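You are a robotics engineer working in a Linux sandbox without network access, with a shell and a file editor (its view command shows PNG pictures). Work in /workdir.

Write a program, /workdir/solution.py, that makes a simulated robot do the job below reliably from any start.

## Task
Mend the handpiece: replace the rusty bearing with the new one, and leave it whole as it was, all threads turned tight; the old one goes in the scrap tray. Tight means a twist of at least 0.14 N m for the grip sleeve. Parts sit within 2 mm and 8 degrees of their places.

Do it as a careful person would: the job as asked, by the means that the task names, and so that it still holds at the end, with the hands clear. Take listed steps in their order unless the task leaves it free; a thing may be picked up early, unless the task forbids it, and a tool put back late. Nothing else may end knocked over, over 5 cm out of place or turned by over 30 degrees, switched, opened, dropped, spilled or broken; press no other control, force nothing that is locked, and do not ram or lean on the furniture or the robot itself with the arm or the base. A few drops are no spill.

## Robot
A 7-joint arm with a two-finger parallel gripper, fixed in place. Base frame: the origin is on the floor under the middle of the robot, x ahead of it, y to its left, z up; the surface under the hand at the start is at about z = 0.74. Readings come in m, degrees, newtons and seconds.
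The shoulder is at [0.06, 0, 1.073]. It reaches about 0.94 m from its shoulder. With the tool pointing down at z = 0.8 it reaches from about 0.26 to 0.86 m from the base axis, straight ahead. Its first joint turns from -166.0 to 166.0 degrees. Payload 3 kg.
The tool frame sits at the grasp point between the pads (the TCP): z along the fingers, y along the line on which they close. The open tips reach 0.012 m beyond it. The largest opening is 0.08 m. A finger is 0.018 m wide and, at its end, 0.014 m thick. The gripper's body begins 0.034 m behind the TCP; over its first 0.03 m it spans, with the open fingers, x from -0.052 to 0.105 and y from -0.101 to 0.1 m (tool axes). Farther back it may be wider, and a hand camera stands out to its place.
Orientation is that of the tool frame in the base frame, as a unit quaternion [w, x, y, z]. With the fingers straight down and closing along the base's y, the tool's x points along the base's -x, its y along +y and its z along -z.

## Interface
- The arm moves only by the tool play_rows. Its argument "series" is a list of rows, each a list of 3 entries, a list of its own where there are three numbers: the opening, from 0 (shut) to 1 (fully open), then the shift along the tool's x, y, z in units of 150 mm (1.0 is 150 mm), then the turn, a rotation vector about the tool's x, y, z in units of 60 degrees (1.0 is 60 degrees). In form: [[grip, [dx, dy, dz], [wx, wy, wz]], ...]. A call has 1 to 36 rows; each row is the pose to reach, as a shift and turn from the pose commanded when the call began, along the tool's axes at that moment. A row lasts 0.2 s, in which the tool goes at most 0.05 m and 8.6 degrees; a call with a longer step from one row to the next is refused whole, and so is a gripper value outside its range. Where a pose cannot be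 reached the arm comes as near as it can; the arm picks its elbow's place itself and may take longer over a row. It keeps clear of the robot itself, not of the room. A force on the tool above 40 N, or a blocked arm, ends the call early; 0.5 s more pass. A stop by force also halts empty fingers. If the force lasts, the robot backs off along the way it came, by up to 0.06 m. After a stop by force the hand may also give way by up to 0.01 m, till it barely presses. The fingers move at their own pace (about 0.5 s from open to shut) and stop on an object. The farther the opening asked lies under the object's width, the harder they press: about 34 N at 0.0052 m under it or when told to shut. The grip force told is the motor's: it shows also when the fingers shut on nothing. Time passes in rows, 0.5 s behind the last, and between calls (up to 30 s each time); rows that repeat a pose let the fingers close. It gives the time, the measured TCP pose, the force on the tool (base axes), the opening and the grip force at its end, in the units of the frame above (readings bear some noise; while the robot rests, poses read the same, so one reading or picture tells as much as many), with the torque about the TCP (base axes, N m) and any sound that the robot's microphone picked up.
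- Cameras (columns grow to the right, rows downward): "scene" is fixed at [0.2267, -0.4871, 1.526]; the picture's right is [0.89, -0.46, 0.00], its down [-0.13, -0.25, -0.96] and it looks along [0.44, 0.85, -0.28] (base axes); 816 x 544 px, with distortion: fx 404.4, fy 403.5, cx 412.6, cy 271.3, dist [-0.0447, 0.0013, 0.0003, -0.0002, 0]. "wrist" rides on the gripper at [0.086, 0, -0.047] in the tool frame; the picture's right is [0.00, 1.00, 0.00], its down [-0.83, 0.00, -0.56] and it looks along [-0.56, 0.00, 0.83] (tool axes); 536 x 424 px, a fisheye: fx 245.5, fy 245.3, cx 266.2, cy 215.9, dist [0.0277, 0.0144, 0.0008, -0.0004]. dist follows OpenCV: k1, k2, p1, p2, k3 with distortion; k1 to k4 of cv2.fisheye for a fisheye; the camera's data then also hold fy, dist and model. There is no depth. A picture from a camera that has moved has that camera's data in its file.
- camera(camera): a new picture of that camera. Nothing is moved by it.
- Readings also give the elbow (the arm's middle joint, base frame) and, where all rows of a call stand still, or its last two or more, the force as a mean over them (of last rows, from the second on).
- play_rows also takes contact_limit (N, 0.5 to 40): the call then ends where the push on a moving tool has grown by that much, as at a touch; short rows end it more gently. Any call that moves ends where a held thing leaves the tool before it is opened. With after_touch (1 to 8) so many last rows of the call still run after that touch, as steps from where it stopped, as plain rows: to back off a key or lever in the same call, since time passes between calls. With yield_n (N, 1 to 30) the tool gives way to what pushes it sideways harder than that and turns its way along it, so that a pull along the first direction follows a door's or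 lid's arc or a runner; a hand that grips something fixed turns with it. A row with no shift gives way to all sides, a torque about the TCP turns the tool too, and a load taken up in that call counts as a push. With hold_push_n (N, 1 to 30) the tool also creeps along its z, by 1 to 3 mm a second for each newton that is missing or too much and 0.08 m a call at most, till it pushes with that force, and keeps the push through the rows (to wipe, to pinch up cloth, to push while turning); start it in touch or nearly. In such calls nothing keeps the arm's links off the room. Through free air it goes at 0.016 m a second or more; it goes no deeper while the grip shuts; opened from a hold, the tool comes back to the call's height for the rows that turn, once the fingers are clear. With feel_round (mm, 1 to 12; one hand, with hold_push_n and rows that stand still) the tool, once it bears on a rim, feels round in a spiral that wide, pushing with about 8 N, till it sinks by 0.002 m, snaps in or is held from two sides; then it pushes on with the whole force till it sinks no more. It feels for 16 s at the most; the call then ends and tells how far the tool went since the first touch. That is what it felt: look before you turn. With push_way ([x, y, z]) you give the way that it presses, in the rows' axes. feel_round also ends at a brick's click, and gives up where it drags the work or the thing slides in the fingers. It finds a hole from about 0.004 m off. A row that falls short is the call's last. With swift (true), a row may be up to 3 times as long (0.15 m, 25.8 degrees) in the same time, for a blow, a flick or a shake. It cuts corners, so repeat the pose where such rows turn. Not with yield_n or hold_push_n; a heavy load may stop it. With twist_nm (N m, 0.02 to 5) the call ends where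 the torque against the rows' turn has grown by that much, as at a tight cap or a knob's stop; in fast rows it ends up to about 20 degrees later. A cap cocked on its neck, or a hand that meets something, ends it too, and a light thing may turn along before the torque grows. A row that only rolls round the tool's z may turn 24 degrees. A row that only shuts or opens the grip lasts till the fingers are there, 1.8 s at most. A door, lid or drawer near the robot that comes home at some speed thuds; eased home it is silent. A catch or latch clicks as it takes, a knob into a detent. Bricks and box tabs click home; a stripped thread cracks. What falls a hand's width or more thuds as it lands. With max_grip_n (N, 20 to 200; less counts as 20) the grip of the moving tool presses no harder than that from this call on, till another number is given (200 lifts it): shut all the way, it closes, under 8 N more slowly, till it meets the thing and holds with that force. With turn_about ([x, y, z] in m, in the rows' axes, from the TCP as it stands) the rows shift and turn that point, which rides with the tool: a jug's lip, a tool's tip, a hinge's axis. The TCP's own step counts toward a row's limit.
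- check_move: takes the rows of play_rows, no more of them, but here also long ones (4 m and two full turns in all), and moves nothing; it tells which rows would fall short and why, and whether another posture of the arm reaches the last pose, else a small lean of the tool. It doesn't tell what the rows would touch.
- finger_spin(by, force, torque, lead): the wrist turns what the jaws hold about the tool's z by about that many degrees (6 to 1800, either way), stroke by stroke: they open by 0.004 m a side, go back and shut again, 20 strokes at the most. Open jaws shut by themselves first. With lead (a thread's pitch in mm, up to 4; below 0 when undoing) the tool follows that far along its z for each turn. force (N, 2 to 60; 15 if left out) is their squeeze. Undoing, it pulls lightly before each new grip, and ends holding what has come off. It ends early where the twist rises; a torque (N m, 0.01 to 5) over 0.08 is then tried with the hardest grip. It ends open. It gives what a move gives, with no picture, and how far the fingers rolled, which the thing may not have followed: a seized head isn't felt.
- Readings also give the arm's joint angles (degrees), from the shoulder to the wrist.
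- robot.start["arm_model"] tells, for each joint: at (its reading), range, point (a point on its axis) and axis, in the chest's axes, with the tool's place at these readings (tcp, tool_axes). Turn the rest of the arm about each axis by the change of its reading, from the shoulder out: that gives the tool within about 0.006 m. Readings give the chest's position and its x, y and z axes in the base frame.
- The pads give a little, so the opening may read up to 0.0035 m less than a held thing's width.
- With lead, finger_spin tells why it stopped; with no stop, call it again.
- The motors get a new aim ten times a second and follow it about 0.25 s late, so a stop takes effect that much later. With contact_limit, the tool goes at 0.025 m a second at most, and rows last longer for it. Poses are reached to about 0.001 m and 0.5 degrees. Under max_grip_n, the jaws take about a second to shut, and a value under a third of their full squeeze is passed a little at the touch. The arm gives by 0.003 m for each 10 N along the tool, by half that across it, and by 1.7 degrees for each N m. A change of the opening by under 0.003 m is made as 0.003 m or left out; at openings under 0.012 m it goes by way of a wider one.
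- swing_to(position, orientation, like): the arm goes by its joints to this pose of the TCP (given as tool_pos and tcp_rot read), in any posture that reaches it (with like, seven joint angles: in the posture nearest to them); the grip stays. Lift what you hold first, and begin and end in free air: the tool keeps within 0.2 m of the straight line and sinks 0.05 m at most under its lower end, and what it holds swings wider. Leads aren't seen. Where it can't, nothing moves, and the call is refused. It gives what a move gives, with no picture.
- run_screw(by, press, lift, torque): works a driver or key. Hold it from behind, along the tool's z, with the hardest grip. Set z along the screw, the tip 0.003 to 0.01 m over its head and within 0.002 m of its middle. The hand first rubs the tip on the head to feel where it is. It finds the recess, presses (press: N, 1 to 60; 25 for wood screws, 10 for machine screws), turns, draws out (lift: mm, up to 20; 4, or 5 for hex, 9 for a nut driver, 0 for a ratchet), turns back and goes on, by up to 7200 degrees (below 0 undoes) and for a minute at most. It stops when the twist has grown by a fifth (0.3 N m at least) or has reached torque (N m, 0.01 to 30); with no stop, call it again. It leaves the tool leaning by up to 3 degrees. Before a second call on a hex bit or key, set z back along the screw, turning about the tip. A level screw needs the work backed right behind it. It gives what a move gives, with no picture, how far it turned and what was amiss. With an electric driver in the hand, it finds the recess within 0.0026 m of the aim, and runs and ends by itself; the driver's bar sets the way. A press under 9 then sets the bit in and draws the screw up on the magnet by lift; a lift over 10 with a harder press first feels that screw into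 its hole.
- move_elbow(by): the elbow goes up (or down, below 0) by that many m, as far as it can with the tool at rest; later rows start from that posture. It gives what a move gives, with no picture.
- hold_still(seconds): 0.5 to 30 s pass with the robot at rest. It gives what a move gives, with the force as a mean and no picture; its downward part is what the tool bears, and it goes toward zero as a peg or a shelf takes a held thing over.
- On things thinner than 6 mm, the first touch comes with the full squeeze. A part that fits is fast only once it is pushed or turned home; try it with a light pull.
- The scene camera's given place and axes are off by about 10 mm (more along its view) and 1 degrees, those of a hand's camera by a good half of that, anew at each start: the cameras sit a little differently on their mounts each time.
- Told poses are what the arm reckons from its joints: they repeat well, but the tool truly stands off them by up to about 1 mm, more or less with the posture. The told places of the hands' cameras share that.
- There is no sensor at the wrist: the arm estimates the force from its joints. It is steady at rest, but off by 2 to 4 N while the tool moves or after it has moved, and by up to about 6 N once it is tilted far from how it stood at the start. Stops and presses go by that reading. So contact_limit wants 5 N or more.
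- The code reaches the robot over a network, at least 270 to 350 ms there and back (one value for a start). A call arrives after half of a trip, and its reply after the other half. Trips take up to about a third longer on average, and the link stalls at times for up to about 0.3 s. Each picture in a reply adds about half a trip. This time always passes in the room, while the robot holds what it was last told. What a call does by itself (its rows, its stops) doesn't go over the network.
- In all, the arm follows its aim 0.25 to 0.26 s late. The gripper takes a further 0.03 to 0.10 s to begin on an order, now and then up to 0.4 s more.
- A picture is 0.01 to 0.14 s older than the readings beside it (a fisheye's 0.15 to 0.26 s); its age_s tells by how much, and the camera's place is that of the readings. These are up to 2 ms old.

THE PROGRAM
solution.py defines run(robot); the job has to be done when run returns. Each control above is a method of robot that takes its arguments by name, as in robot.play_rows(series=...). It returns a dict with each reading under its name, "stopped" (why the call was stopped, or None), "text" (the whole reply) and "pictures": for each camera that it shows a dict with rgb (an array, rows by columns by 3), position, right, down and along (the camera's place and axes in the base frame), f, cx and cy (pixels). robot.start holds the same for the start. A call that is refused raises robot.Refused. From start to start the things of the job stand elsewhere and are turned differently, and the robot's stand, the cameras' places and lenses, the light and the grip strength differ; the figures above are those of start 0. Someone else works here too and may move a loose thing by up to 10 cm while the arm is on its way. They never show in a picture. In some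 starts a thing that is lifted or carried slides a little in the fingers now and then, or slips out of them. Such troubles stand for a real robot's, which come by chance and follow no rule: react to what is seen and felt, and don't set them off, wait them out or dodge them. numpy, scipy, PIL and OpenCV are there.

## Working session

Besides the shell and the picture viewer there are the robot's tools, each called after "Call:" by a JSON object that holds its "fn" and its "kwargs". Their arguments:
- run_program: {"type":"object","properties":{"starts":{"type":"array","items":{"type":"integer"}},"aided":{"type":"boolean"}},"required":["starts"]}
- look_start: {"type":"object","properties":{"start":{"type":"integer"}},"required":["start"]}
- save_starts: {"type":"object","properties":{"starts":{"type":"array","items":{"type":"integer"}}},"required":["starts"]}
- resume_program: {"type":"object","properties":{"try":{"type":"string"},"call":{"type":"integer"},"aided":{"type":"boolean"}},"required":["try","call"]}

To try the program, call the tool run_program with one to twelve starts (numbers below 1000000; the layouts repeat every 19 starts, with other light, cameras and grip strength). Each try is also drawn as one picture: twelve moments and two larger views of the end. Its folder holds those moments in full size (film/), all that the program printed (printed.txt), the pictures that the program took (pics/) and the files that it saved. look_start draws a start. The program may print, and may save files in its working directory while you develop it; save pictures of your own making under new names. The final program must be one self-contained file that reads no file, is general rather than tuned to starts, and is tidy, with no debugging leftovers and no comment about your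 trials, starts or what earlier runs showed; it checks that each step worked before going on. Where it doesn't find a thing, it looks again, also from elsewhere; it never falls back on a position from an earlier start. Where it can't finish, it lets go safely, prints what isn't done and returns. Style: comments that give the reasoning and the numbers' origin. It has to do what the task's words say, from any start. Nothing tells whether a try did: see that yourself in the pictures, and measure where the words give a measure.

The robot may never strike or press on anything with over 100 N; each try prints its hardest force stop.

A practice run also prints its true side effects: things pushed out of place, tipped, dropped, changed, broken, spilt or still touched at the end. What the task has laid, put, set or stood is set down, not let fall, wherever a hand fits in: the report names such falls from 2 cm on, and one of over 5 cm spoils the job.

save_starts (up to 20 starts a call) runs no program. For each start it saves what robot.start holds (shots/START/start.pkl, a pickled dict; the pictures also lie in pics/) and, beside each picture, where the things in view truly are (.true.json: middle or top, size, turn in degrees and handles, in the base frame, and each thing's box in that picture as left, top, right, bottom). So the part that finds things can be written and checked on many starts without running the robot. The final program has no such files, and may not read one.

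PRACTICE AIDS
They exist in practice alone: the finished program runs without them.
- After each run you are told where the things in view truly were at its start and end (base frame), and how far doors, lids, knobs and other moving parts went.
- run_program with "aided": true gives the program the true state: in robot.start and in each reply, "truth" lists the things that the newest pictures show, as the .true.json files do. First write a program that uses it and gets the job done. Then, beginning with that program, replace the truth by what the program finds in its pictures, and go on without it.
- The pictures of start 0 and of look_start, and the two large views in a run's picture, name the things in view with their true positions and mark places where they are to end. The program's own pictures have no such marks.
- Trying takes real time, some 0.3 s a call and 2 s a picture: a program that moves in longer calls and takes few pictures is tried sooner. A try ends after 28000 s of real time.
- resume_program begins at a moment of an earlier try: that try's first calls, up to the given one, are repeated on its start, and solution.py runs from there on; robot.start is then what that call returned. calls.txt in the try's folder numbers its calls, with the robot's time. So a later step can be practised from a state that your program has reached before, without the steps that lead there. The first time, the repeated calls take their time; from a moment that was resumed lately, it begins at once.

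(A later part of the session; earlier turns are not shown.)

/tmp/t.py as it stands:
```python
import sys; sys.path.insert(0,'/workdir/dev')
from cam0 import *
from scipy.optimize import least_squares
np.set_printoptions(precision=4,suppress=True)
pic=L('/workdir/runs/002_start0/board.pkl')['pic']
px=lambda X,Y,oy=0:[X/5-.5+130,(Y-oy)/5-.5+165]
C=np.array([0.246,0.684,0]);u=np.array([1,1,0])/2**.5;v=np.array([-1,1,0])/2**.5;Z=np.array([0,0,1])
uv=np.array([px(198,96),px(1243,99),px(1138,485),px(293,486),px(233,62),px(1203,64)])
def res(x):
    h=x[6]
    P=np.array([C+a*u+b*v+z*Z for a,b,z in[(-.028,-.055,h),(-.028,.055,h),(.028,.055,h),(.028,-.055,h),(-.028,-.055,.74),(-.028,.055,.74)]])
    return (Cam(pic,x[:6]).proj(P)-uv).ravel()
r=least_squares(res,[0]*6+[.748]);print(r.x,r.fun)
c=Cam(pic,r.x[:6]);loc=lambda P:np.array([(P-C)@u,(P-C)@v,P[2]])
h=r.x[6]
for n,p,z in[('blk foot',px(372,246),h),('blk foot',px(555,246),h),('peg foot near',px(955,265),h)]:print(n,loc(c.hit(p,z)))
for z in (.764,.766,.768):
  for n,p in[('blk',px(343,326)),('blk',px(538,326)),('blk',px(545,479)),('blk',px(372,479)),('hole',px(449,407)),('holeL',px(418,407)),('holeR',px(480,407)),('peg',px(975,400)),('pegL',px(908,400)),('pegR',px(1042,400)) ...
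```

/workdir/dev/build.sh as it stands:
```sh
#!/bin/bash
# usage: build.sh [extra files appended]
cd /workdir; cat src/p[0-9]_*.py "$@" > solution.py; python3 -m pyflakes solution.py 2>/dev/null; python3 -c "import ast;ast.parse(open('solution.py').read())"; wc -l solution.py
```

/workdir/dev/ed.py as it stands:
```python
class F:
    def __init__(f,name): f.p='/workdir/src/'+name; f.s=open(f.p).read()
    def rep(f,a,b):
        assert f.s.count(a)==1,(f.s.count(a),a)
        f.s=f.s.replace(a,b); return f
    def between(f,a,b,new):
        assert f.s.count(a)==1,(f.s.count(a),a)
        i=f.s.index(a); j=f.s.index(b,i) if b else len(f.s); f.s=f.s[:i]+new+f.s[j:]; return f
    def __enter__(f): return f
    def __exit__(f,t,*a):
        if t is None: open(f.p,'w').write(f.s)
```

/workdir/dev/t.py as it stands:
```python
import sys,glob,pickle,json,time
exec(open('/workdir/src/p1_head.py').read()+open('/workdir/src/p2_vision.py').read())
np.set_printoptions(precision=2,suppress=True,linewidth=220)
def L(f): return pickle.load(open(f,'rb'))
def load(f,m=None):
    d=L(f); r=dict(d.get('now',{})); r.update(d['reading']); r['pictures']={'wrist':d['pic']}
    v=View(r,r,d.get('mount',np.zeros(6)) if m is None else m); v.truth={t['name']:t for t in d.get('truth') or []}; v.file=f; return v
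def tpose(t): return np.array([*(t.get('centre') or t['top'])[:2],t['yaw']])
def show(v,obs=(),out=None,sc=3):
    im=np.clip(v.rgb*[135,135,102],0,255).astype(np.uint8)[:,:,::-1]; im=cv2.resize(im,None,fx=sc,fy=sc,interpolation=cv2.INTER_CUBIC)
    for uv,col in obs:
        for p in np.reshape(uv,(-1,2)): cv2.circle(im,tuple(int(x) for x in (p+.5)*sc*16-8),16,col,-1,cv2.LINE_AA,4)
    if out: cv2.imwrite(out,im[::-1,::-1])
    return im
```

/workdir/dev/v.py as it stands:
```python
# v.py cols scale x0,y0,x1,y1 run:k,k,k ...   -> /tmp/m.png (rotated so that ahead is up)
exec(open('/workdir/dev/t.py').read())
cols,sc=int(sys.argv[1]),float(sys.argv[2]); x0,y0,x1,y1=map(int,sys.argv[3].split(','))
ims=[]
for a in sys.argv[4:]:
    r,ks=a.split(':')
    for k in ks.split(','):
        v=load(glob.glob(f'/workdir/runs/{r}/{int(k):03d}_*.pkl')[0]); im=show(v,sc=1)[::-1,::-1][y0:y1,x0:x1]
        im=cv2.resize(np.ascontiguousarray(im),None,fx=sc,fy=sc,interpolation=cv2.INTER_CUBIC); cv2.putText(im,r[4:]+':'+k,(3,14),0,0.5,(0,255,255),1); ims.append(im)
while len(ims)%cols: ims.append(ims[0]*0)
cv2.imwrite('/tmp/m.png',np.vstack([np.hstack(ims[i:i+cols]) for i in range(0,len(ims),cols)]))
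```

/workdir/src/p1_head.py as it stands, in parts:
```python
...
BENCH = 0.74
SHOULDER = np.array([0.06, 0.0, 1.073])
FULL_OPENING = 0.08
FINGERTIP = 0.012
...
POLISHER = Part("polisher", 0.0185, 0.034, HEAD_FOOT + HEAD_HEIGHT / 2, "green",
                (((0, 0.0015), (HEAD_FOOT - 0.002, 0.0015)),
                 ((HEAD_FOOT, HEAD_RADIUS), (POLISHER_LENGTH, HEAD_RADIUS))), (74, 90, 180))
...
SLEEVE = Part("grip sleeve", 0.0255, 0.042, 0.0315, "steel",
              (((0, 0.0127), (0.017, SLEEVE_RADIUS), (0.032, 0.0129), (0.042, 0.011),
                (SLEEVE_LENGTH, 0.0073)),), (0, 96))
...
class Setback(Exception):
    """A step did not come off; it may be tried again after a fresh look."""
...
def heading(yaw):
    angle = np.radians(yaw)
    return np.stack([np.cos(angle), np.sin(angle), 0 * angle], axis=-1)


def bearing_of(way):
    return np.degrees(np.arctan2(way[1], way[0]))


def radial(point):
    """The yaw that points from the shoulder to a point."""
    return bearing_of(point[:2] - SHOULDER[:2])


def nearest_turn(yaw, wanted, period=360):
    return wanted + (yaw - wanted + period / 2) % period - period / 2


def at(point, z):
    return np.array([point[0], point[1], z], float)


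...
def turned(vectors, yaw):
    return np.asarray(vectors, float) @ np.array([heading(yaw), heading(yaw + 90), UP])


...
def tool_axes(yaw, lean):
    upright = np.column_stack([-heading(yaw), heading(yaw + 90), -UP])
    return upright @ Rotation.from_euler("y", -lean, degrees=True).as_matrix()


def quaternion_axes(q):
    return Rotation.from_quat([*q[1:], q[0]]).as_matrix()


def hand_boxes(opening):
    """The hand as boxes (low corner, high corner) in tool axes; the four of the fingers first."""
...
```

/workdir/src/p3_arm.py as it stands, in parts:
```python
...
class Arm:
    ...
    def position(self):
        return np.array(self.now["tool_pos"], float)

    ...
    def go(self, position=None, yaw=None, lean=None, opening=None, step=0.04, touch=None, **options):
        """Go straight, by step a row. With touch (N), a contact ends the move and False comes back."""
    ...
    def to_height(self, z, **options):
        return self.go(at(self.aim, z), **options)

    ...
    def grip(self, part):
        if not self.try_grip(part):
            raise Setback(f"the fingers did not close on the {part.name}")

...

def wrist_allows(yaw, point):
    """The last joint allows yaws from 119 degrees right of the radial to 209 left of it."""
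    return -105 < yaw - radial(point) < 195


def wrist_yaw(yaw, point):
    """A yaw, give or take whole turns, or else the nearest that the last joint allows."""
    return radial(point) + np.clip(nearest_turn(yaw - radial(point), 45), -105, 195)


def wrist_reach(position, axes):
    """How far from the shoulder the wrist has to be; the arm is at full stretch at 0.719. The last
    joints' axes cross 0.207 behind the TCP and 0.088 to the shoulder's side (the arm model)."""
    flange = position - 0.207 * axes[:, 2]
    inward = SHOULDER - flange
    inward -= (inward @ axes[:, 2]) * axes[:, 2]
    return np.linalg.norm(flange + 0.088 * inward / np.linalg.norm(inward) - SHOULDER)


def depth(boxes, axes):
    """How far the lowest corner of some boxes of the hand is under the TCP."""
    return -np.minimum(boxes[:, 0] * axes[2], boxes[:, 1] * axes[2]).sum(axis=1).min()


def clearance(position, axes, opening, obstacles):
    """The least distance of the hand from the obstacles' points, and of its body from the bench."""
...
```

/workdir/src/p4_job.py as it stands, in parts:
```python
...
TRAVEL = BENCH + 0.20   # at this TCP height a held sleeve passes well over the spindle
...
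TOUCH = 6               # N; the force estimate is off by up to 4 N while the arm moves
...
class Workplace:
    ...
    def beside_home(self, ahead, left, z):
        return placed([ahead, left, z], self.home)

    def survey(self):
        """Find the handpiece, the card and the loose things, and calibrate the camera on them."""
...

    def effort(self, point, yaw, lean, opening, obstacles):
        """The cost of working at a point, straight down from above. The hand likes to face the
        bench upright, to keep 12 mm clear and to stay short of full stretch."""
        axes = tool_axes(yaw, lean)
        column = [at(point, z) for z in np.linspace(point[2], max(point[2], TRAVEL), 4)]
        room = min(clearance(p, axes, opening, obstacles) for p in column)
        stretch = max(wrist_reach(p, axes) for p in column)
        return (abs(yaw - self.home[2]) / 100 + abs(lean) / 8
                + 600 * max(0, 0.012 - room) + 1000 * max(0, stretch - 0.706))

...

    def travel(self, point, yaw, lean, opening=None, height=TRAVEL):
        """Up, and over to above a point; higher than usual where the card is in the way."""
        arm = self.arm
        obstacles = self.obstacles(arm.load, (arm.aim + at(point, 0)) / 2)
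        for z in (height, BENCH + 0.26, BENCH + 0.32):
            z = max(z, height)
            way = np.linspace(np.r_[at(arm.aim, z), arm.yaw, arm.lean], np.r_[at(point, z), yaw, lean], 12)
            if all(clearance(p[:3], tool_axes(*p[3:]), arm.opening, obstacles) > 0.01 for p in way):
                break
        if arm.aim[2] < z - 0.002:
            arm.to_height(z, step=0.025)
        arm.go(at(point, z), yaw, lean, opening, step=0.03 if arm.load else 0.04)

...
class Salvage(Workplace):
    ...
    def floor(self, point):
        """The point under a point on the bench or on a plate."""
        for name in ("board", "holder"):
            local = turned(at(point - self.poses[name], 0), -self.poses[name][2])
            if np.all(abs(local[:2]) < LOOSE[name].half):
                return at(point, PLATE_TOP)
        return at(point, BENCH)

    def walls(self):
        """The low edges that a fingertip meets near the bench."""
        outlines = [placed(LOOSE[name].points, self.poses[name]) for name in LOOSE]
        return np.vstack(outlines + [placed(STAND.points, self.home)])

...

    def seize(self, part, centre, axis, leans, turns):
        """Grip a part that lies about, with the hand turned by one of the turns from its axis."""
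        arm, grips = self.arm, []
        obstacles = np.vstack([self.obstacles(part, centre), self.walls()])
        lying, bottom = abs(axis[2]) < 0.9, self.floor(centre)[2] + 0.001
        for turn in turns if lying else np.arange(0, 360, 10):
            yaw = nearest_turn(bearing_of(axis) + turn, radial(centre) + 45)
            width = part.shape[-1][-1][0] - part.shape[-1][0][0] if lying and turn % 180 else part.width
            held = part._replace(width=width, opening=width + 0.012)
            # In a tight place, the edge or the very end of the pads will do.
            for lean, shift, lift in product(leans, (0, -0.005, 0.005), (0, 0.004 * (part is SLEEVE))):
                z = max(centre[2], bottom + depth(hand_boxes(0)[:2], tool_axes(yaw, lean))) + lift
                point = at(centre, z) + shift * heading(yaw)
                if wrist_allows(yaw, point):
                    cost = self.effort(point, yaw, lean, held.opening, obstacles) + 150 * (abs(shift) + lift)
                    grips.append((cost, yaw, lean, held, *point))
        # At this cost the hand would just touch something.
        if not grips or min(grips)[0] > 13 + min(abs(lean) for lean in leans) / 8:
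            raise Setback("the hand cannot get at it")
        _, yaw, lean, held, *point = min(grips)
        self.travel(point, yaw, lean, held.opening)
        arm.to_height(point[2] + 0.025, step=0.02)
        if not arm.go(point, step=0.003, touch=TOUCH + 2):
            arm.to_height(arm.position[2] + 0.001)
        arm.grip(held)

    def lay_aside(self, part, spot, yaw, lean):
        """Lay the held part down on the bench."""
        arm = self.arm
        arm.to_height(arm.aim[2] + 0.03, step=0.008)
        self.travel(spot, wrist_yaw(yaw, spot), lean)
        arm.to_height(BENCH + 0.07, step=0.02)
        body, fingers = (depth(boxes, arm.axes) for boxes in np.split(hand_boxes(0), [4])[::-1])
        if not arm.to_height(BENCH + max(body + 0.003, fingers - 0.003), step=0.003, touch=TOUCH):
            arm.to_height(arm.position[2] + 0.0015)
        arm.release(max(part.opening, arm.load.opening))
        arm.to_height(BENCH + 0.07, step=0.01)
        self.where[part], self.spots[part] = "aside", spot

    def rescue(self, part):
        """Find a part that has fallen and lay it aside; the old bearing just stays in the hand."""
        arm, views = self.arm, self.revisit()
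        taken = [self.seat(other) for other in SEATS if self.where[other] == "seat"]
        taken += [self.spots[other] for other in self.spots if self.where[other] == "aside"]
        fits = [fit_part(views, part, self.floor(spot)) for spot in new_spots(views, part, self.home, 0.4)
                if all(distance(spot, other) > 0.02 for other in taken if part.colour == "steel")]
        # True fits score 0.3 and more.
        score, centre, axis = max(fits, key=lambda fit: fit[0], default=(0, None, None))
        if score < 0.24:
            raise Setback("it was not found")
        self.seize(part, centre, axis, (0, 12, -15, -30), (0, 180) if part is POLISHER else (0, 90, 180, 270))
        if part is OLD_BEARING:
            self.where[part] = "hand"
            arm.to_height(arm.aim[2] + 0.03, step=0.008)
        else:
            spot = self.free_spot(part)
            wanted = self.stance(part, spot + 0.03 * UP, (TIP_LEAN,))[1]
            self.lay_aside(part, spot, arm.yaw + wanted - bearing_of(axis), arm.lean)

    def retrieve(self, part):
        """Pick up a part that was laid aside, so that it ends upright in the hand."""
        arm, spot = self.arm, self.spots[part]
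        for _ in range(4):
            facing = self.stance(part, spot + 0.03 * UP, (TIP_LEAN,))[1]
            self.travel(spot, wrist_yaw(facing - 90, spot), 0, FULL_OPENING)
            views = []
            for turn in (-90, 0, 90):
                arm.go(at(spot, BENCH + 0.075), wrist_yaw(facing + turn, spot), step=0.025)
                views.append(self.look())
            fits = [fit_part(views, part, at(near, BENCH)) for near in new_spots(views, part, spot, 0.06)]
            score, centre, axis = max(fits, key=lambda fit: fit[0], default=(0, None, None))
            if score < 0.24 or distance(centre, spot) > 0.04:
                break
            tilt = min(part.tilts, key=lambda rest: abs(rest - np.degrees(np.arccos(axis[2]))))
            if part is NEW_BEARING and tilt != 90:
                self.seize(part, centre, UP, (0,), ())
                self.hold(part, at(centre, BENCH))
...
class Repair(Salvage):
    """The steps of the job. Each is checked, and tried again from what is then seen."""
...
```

```bash
cd /workdir && grep -h "fit_part\|free_spot\|truth \[" runs/028_start0/log.txt | head -5 | cut -c1-170; grep -h "fit_part\|free_spot\|truth \[" runs/028_start7/log.txt | head -16 | cut -c1-170; k0=$(ls runs/028_start0/*revisit*.pkl | sed -n 5p | xargs basename | cut -c1-3); k1=$(ls runs/028_start7/*revisit*.pkl | tail -1 | xargs basename | cut -c1-3); python3 dev/v.py 2 1.2 0,0,536,424 028_start0:$((10#$k0)) 028_start7:$((10#$k1))
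cat > dev/x6.py <<'E'

def _plain_run(robot):
    j=Repair(robot); j.survey(); arm=j.arm
    for side in (0,0.02,-0.02,0.045,-0.045,0.08,-0.08):
        j.travel(j.beside_home(-0.085,side,0),j.home[2],0,0.03,height=BENCH+0.21)
        arm.to_height(BENCH+0.06,touch=8,step=0.005)
        arm.go(j.beside_home(-0.03,side,BENCH+0.06),touch=6,step=0.002)
        print(side,np.round(turned(arm.position-at(j.home,BENCH),-j.home[2]),4),np.round(turned(arm.now['ft_force'],-j.home[2]),1))
        arm.go(j.beside_home(-0.085,side,BENCH+0.06),step=0.01)
E
dev/build.sh dev/debug.py dev/x6.py
```

```text
     > fit_part ['grip sleeve'] (0.32, array([0.3016, 0.6226, 0.7531]), 'tilt', 95, 'az', 127)
     > fit_part ['grip sleeve'] (0.32, array([0.3015, 0.6227, 0.7531]), 'tilt', 96, 'az', 127)
     truth [([0.298, 0.623, 0.756], 83)]
     > fit_part ['grip sleeve'] (0.32, array([0.3013, 0.6228, 0.7531]), 'tilt', 96, 'az', 127)
     > fit_part ['grip sleeve'] (0.32, array([0.3014, 0.6228, 0.7531]), 'tilt', 96, 'az', 127)
     > fit_part ['grip sleeve'] (0.32, array([0.7243, 0.3943, 0.7531]), 'tilt', 96, 'az', 172)
     > fit_part ['grip sleeve'] (0.32, array([0.7243, 0.3942, 0.7531]), 'tilt', 96, 'az', 173)
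     truth [([0.727, 0.401, 0.753], 96)]
     > free_spot ['grip sleeve'] [0.4473 0.0999 0.74  ]
     > fit_part ['new bearing'] (0.32, array([0.4216, 0.0908, 0.7608]), 'tilt', 91, 'az', 179)
     > fit_part ['new bearing'] (0.4, array([0.5656, 0.0116, 0.7484]), 'tilt', 90, 'az', 21)
     > fit_part ['new bearing'] (0.19, array([ 0.5104, -0.0373,  0.765 ]), 'tilt', 180, 'az', 161)
     truth [([0.566, 0.012, 0.748], 90)]
     > fit_part ['new bearing'] (0.32, array([0.4217, 0.0911, 0.7605]), 'tilt', 90, 'az', 177)
     > fit_part ['new bearing'] (0.4, array([0.5655, 0.0118, 0.7485]), 'tilt', 90, 'az', 16)
     > fit_part ['new bearing'] (0.18, array([ 0.5103, -0.0371,  0.7646]), 'tilt', 0, 'az', -46)
     truth [([0.566, 0.012, 0.748], 90)]
     > fit_part ['new bearing'] (0.33, array([0.4217, 0.0908, 0.7608]), 'tilt', 90, 'az', -1)
     > fit_part ['new bearing'] (0.42, array([0.5652, 0.0116, 0.7485]), 'tilt', 90, 'az', 15)
     > fit_part ['new bearing'] (0.19, array([ 0.5103, -0.0372,  0.7643]), 'tilt', 180, 'az', -25)
     truth [([0.566, 0.012, 0.748], 90)]
1497 solution.py
```

View /tmp/m.png

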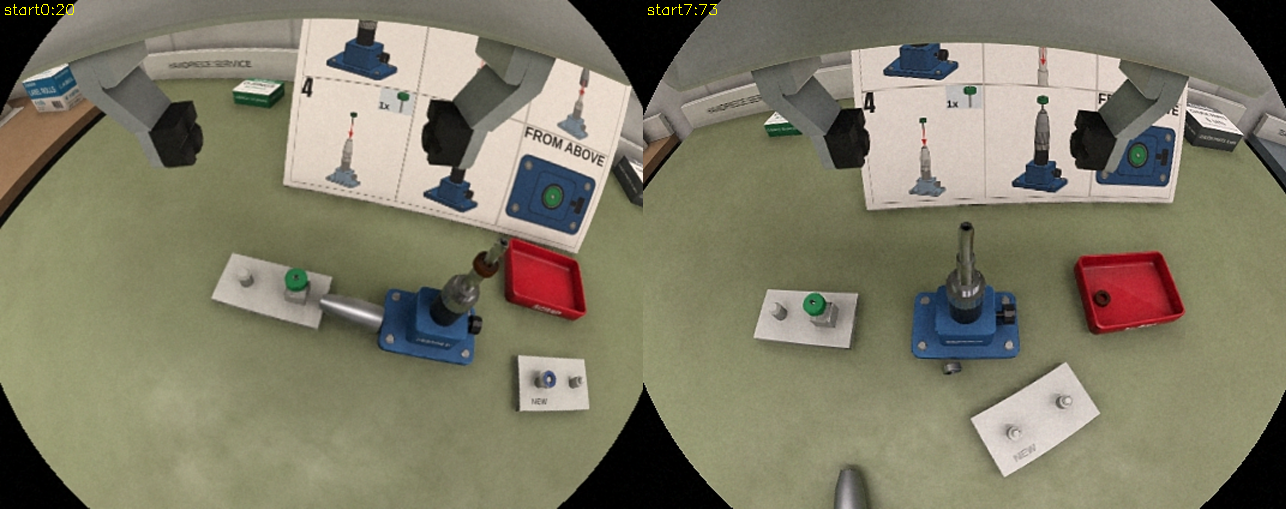

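Call:
{"fn": "run_program", "kwargs": {"starts": [0], "aided": true}}

```text
start 0: the program ran to its end; ended at 152 s after 47 calls; force stops 0; side effects: none; picture: runs/029_start0/film.png
truly, at the start (base frame, m): new bearing middle [0.417, 0.454, 0.765], turned -42.0 degrees; grip sleeve middle [0.359, 0.571, 0.853], turned -45.0 degrees; rubber polisher middle [0.359, 0.571, 0.892], turned -45.0 degrees; scrap tray top [0.52, 0.527, 0.744], turned -49.0 degrees; parts board middle [0.246, 0.684, 0.754], turned -45.0 degrees; bearing holder middle [0.435, 0.438, 0.753], turned -42.0 degrees
truly, at the end (base frame, m): new bearing middle [0.417, 0.454, 0.765], turned -42.0 degrees; scrap tray top [0.52, 0.527, 0.744], turned -49.0 degrees; bearing holder middle [0.435, 0.438, 0.753], turned -42.0 degrees; scrap tray middle [0.52, 0.527, 0.751], turned -49.0 degrees; parts board middle [0.246, 0.684, 0.754], turned -45.0 degrees; leaflet middle [0.539, 0.733, 0.873], turned -45.0 degrees
0 [-0.0661 -0.0004  0.0605] [-1.   0.6  2.4]
0.02 [-0.0646  0.0194  0.06  ] [-1.2  1.6  3.4]
-0.02 [-0.0645 -0.0203  0.0599] [-2.3  0.4  2.7]
0.045 [-0.0401  0.0452  0.0605] [-0.4  0.8  2.6]
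-0.045 [-0.0319 -0.0449  0.0605] [-1.4  2.6  2.5]
0.08 [-0.0374  0.0807  0.0602] [-0.8  1.9  2.4]
-0.08 [-0.0306 -0.0801  0.0594] [-3.4 -1.8  2.5]
```

```bash
cd /workdir && python3 -c "
import pickle
s=pickle.load(open('shots/0/start.pkl','rb'))
m=s['arm_model']; J=m['joints'] if 'joints' in m else m
print(str(m)[:1100])"
cat > dev/x6.py <<'E'

def _plain_run(robot):
    j=Repair(robot); arm=j.arm
    for r in (0.5,0.7):
      p=at(SHOULDER,0.96)+r*heading(60)
      for sign,lims in ((-1,(-115,-125,-135,-145)),(1,(205,215,225,235))):
        arm.go(p,60+45,0)
        for l in lims:
            try: arm.go(p,60+l,0); print(r,l,'ok',np.round(arm.now['joint angles']),round(bearing_of(quaternion_axes(arm.now['tcp_rot'])[:,1])-150))
            except Setback as e: print(r,l,e); break
E
dev/build.sh dev/debug.py dev/x6.py
```

```text
{'at': [72.06, -5.55, 0.51, 122.26, 0.04, 63.29, 72.53], 'range': [[-164.0, 164.0], [-99.0, 99.0], [-164.0, 164.0], [6.0, 174.0], [-164.0, 164.0], [-33.0, 179.0], [-209.0, 119.0]], 'point': [[0.06, 0.0, 0.0], [0.06, 0.0, 0.0], [0.0506, -0.0291, 0.3145], [0.0752, 0.0493, 0.3225], [0.1892, 0.4119, 0.2236], [0.1892, 0.4119, 0.2236], [0.2156, 0.4958, 0.1166]], 'axis': [[0.0, 0.0, 1.0], [-0.9514, 0.308, 0.0], [-0.0298, -0.092, 0.9953], [-0.9541, 0.2996, -0.0009], [0.268, 0.8521, -0.4495], [-0.954, 0.2999, -0.0003], [0.0002, -0.0002, -1.0]], 'slides': [False, False, False, False, False, False, False], 'tcp': [0.2156, 0.4958, 0.0166], 'tool_axes': [[-1.0, -0.0003, -0.0002], [-0.0003, 1.0, -0.0002], [0.0002, -0.0002, -1.0]]}
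1498 solution.py
```

Call:
{"fn": "run_program", "kwargs": {"starts": [0], "aided": true}}

```text
start 0: the program ran to its end; ended at 72 s after 27 calls; force stops 0; side effects: none; picture: runs/030_start0/film.png
truly, at the start (base frame, m): new bearing middle [0.417, 0.454, 0.765], turned -42.0 degrees; grip sleeve middle [0.359, 0.571, 0.853], turned -45.0 degrees; rubber polisher middle [0.359, 0.571, 0.892], turned -45.0 degrees; scrap tray top [0.52, 0.527, 0.744], turned -49.0 degrees; parts board middle [0.246, 0.684, 0.754], turned -45.0 degrees; bearing holder middle [0.435, 0.438, 0.753], turned -42.0 degrees
truly, at the end (base frame, m): new bearing middle [0.417, 0.454, 0.765], turned -42.0 degrees; grip sleeve middle [0.359, 0.571, 0.853], turned -45.0 degrees; rubber polisher middle [0.359, 0.571, 0.892], turned -45.0 degrees; scrap tray top [0.52, 0.527, 0.744], turned -49.0 degrees; leaflet middle [0.539, 0.733, 0.873], turned -45.0 degrees; scrap tray middle [0.52, 0.527, 0.751], turned -49.0 degrees; bearing holder middle [0.435, 0.438, 0.753], turned -42.0 degrees; parts board middle [0.246, 0.684, 0.754], turned -45.0 degrees
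0.5 -115 ok [ 63.   1.  -3. 135.   0.  44. 115.] -115
0.5 -125 ok [147.  32. -89. 133.  41.  54.  96.] -125
0.5 -135 ok [147.  32. -89. 133.  41.  55. 106.] -135
0.5 -145 ok [147.  31. -89. 133.  40.  54. 117.] -145
0.5 205 ok [ 112.    1.  -52.  136.    2.   43. -206.] -155
0.5 215 ok [ -22.    7.   82.  135.  -10.   44. -208.] -145
0.5 225 ok [ -26.   16.   87.  135.  -23.   47. -209.] -135
0.5 235 ok [ -27.   28.   88.  133.  -37.   52. -209.] -125
0.7 -115 ok [ 56.  33.   5.  88.  -3.  59. 117.] -115
0.7 -125 ok [ 74.  34. -17.  88.  11.  60. 119.] -125
0.7 -135 ok [ 93.  41. -43.  87.  30.  64. 118.] -135
0.7 -145 ok [106.  56. -67.  85.  52.  74. 118.] -145
0.7 205 ok [  70.   33.  -12.   88.    8.   59. -210.] -155
0.7 215 ok [  46.   34.   18.   88.  -11.   60. -209.] -145
0.7 225 ok [  27.   41.   43.   87.  -30.   64. -208.] -135
0.7 235 ok [  14.   56.   67.   85.  -52.   74. -209.] -125
```

```bash
cd /workdir && python3 - <<'E'
exec(open('dev/ed.py').read())
with F('p3_arm.py') as f:
    f.between("def wrist_allows(","def wrist_reach(",'''def wrist_yaw(yaw, point):
    """A yaw, give or take whole turns. The middle of the last joint's range is 45 degrees left of
    the radial; from 164 degrees off that middle on, the elbow has to swing out."""
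    return nearest_turn(yaw, radial(point) + 45)


''')
with F('p4_job.py') as f:
    f.between("    def effort(self","    def travel(",'''    def effort(self, point, yaw, lean, opening, obstacles, margin):
        """The cost of working at a point, straight down from above. The hand likes to face the
        bench upright, to keep a margin clear and to stay short of the arm's limits."""
        axes = tool_axes(yaw, lean)
        column = [at(point, z) for z in np.linspace(point[2], max(point[2], TRAVEL), 4)]
        room = min(clearance(p, axes, opening, obstacles) for p in column)
        stretch = max(wrist_reach(p, axes) for p in column)
        twist = abs(yaw - radial(point) - 45)
        return (abs(yaw - self.home[2]) / 100 + abs(lean) / 8 + 600 * max(0, margin - room)
                + 1000 * max(0, stretch - 0.706) + 0.15 * max(0, twist - 150))

    def stance(self, part, point, leans):
        """The best (cost, yaw, lean) for dealing with a part at a point."""
        obstacles = self.obstacles(part, point)
        return min((self.effort(point, yaw, lean, part.opening, obstacles, 0.012), yaw, lean)
                   for yaw in wrist_yaw(self.home[2] + np.arange(0, 360, 10), point) for lean in leans)

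''')
    f.between("    def seize(self","    def lay_aside(",'''    def seize(self, part, centre, axis, leans, turns):
        """Grip a part that lies about, with the hand turned by one of the turns from its axis."""
        arm, grips = self.arm, []
        obstacles = np.vstack([self.obstacles(part, centre), self.walls()])
        lying, bottom = abs(axis[2]) < 0.9, self.floor(centre)[2] + 0.001
        for turn, lean in product(turns if lying else range(0, 360, 15), leans):
            yaw = wrist_yaw(bearing_of(axis) + turn, centre)
            by_its_ends = lying and abs(heading(turn)[1]) > 0.7
            width = part.shape[-1][-1][0] - part.shape[-1][0][0] if by_its_ends else part.width
            held, axes = part._replace(width=width, opening=width + 0.012), tool_axes(yaw, lean)
            low = max(centre[2], bottom + depth(hand_boxes(0)[:2], axes))
            # In a tight place, the edge or the very end of the pads will do.
            for shift, lift in product((0, -0.004, 0.004, -0.008, 0.008), (0, 0.005)):
                point = at(centre, low + lift) + shift * heading(yaw)
                x, _, z = (centre - point) @ axes
                if abs(x) < 0.009 and z < FINGERTIP:
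                    cost = (self.effort(point, yaw, lean, held.opening, obstacles, 0.005) + 200 * abs(x)
                            + 300 * max(0, z - 0.006) + lying * abs(nearest_turn(turn, 0, 90)) / 15)
                    grips.append((cost, yaw, lean, held, *point))
        # A higher cost means that the hand would be well inside something, or out of reach.
        if not grips or min(grips)[0] > 14:
            raise Setback("the hand cannot get at it")
        _, yaw, lean, held, *point = min(grips)
        self.travel(point, yaw, lean, held.opening)
        if not arm.go(point, step=0.004, touch=TOUCH + 2):
            arm.to_height(arm.position[2] + 0.001)
        arm.grip(held)

''')
    f.rep('''        self.seize(part, centre, axis, (0, 12, -15, -30), (0, 180) if part is POLISHER else (0, 90, 180, 270))
''','''        # Jaws that close askew turn a bearing into line, but not the long parts.
        turns = range(0, 360, {POLISHER: 180, SLEEVE: 90}.get(part, 30))
        self.seize(part, centre, axis, (0, 10, 20, -15, -30), turns)
''')
    f.rep('''            self.travel(spot, wrist_yaw(facing - 90, spot), 0, FULL_OPENING)
            views = []
            for turn in (-90, 0, 90):
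                arm.go(at(spot, BENCH + 0.075), wrist_yaw(facing + turn, spot), step=0.025)
''','''            views, yaws = [], self.home[2] + np.array([-60, 30, 120])
            self.travel(spot, yaws[0], 0, FULL_OPENING)
            for yaw in yaws:
                arm.go(at(spot, BENCH + 0.075), yaw, step=0.025)
''')
E
dev/build.sh dev/debug.py dev/x5.py
```

```text
1515 solution.py
```

Call:
{"fn": "run_program", "kwargs": {"starts": [0,7], "aided": true}}

```text
start 0: the program ran to its end; ended at 1065 s after 418 calls; force stops 0; side effects: motor worn was dropped, not set down; picture: runs/031_start0/film.png
truly, at the start (base frame, m): new bearing middle [0.417, 0.454, 0.765], turned -42.0 degrees; grip sleeve middle [0.359, 0.571, 0.853], turned -45.0 degrees; rubber polisher middle [0.359, 0.571, 0.892], turned -45.0 degrees; scrap tray top [0.52, 0.527, 0.744], turned -49.0 degrees; parts board middle [0.246, 0.684, 0.754], turned -45.0 degrees; bearing holder middle [0.435, 0.438, 0.753], turned -42.0 degrees
truly, at the end (base frame, m): grip sleeve middle [0.359, 0.571, 0.853], turned 1.0 degrees; rubber polisher middle [0.359, 0.571, 0.892], turned -166.0 degrees; rusty bearing middle [0.471, 0.54, 0.747], turned -116.0 degrees; scrap tray top [0.52, 0.527, 0.744], turned -49.0 degrees; leaflet middle [0.539, 0.733, 0.873], turned -45.0 degrees; bearing holder middle [0.435, 0.439, 0.753], turned -42.0 degrees; parts board middle [0.246, 0.684, 0.754], turned -45.0 degrees; scrap tray middle [0.52, 0.527, 0.751], turned -49.0 degrees
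plan ['p2', 'g1', 'r1', 'n2']
grip sleeve: TEST DROP
grip sleeve: the grip sleeve slipped out of the fingers
rusty bearing: TEST DROP
new bearing: TEST DROP
new bearing: the new bearing slipped out of the fingers
grip sleeve: it does not lie as it was laid
polisher: TEST DROP
The handpiece is mended.

start 7: the program ran to its end; ended at 940 s after 368 calls; force stops 0; side effects: motor worn was dropped, not set down; picture: runs/031_start7/film.png
truly, at the start (base frame, m): new bearing middle [0.51, -0.037, 0.765], turned -62.0 degrees; grip sleeve middle [0.608, 0.0, 0.853], turned -90.0 degrees; rubber polisher middle [0.608, 0.0, 0.892], turned -90.0 degrees; scrap tray top [0.635, -0.171, 0.744], turned -87.0 degrees; bearing holder middle [0.521, -0.059, 0.753], turned -62.0 degrees; scrap tray middle [0.635, -0.171, 0.751], turned -87.0 degrees
truly, at the end (base frame, m): grip sleeve middle [0.608, 0.0, 0.853], turned 44.0 degrees; rubber polisher middle [0.608, 0.0, 0.892], turned -90.0 degrees; rusty bearing middle [0.631, -0.138, 0.747], turned -90.0 degrees; scrap tray top [0.635, -0.171, 0.744], turned -87.0 degrees; bearing holder middle [0.521, -0.059, 0.753], turned -62.0 degrees; parts board middle [0.608, 0.159, 0.754], turned -90.0 degrees; leaflet middle [0.857, -0.085, 0.873], turned -87.0 degrees; scrap tray middle [0.635, -0.171, 0.751], turned -87.0 degrees
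plan ['p2', 'g1', 'r1', 'n2']
grip sleeve: TEST DROP
rusty bearing: TEST DROP
new bearing: TEST DROP
new bearing: it does not lie as it was laid
new bearing: the new bearing slipped out of the fingers
polisher: TEST DROP
The handpiece is mended.
```

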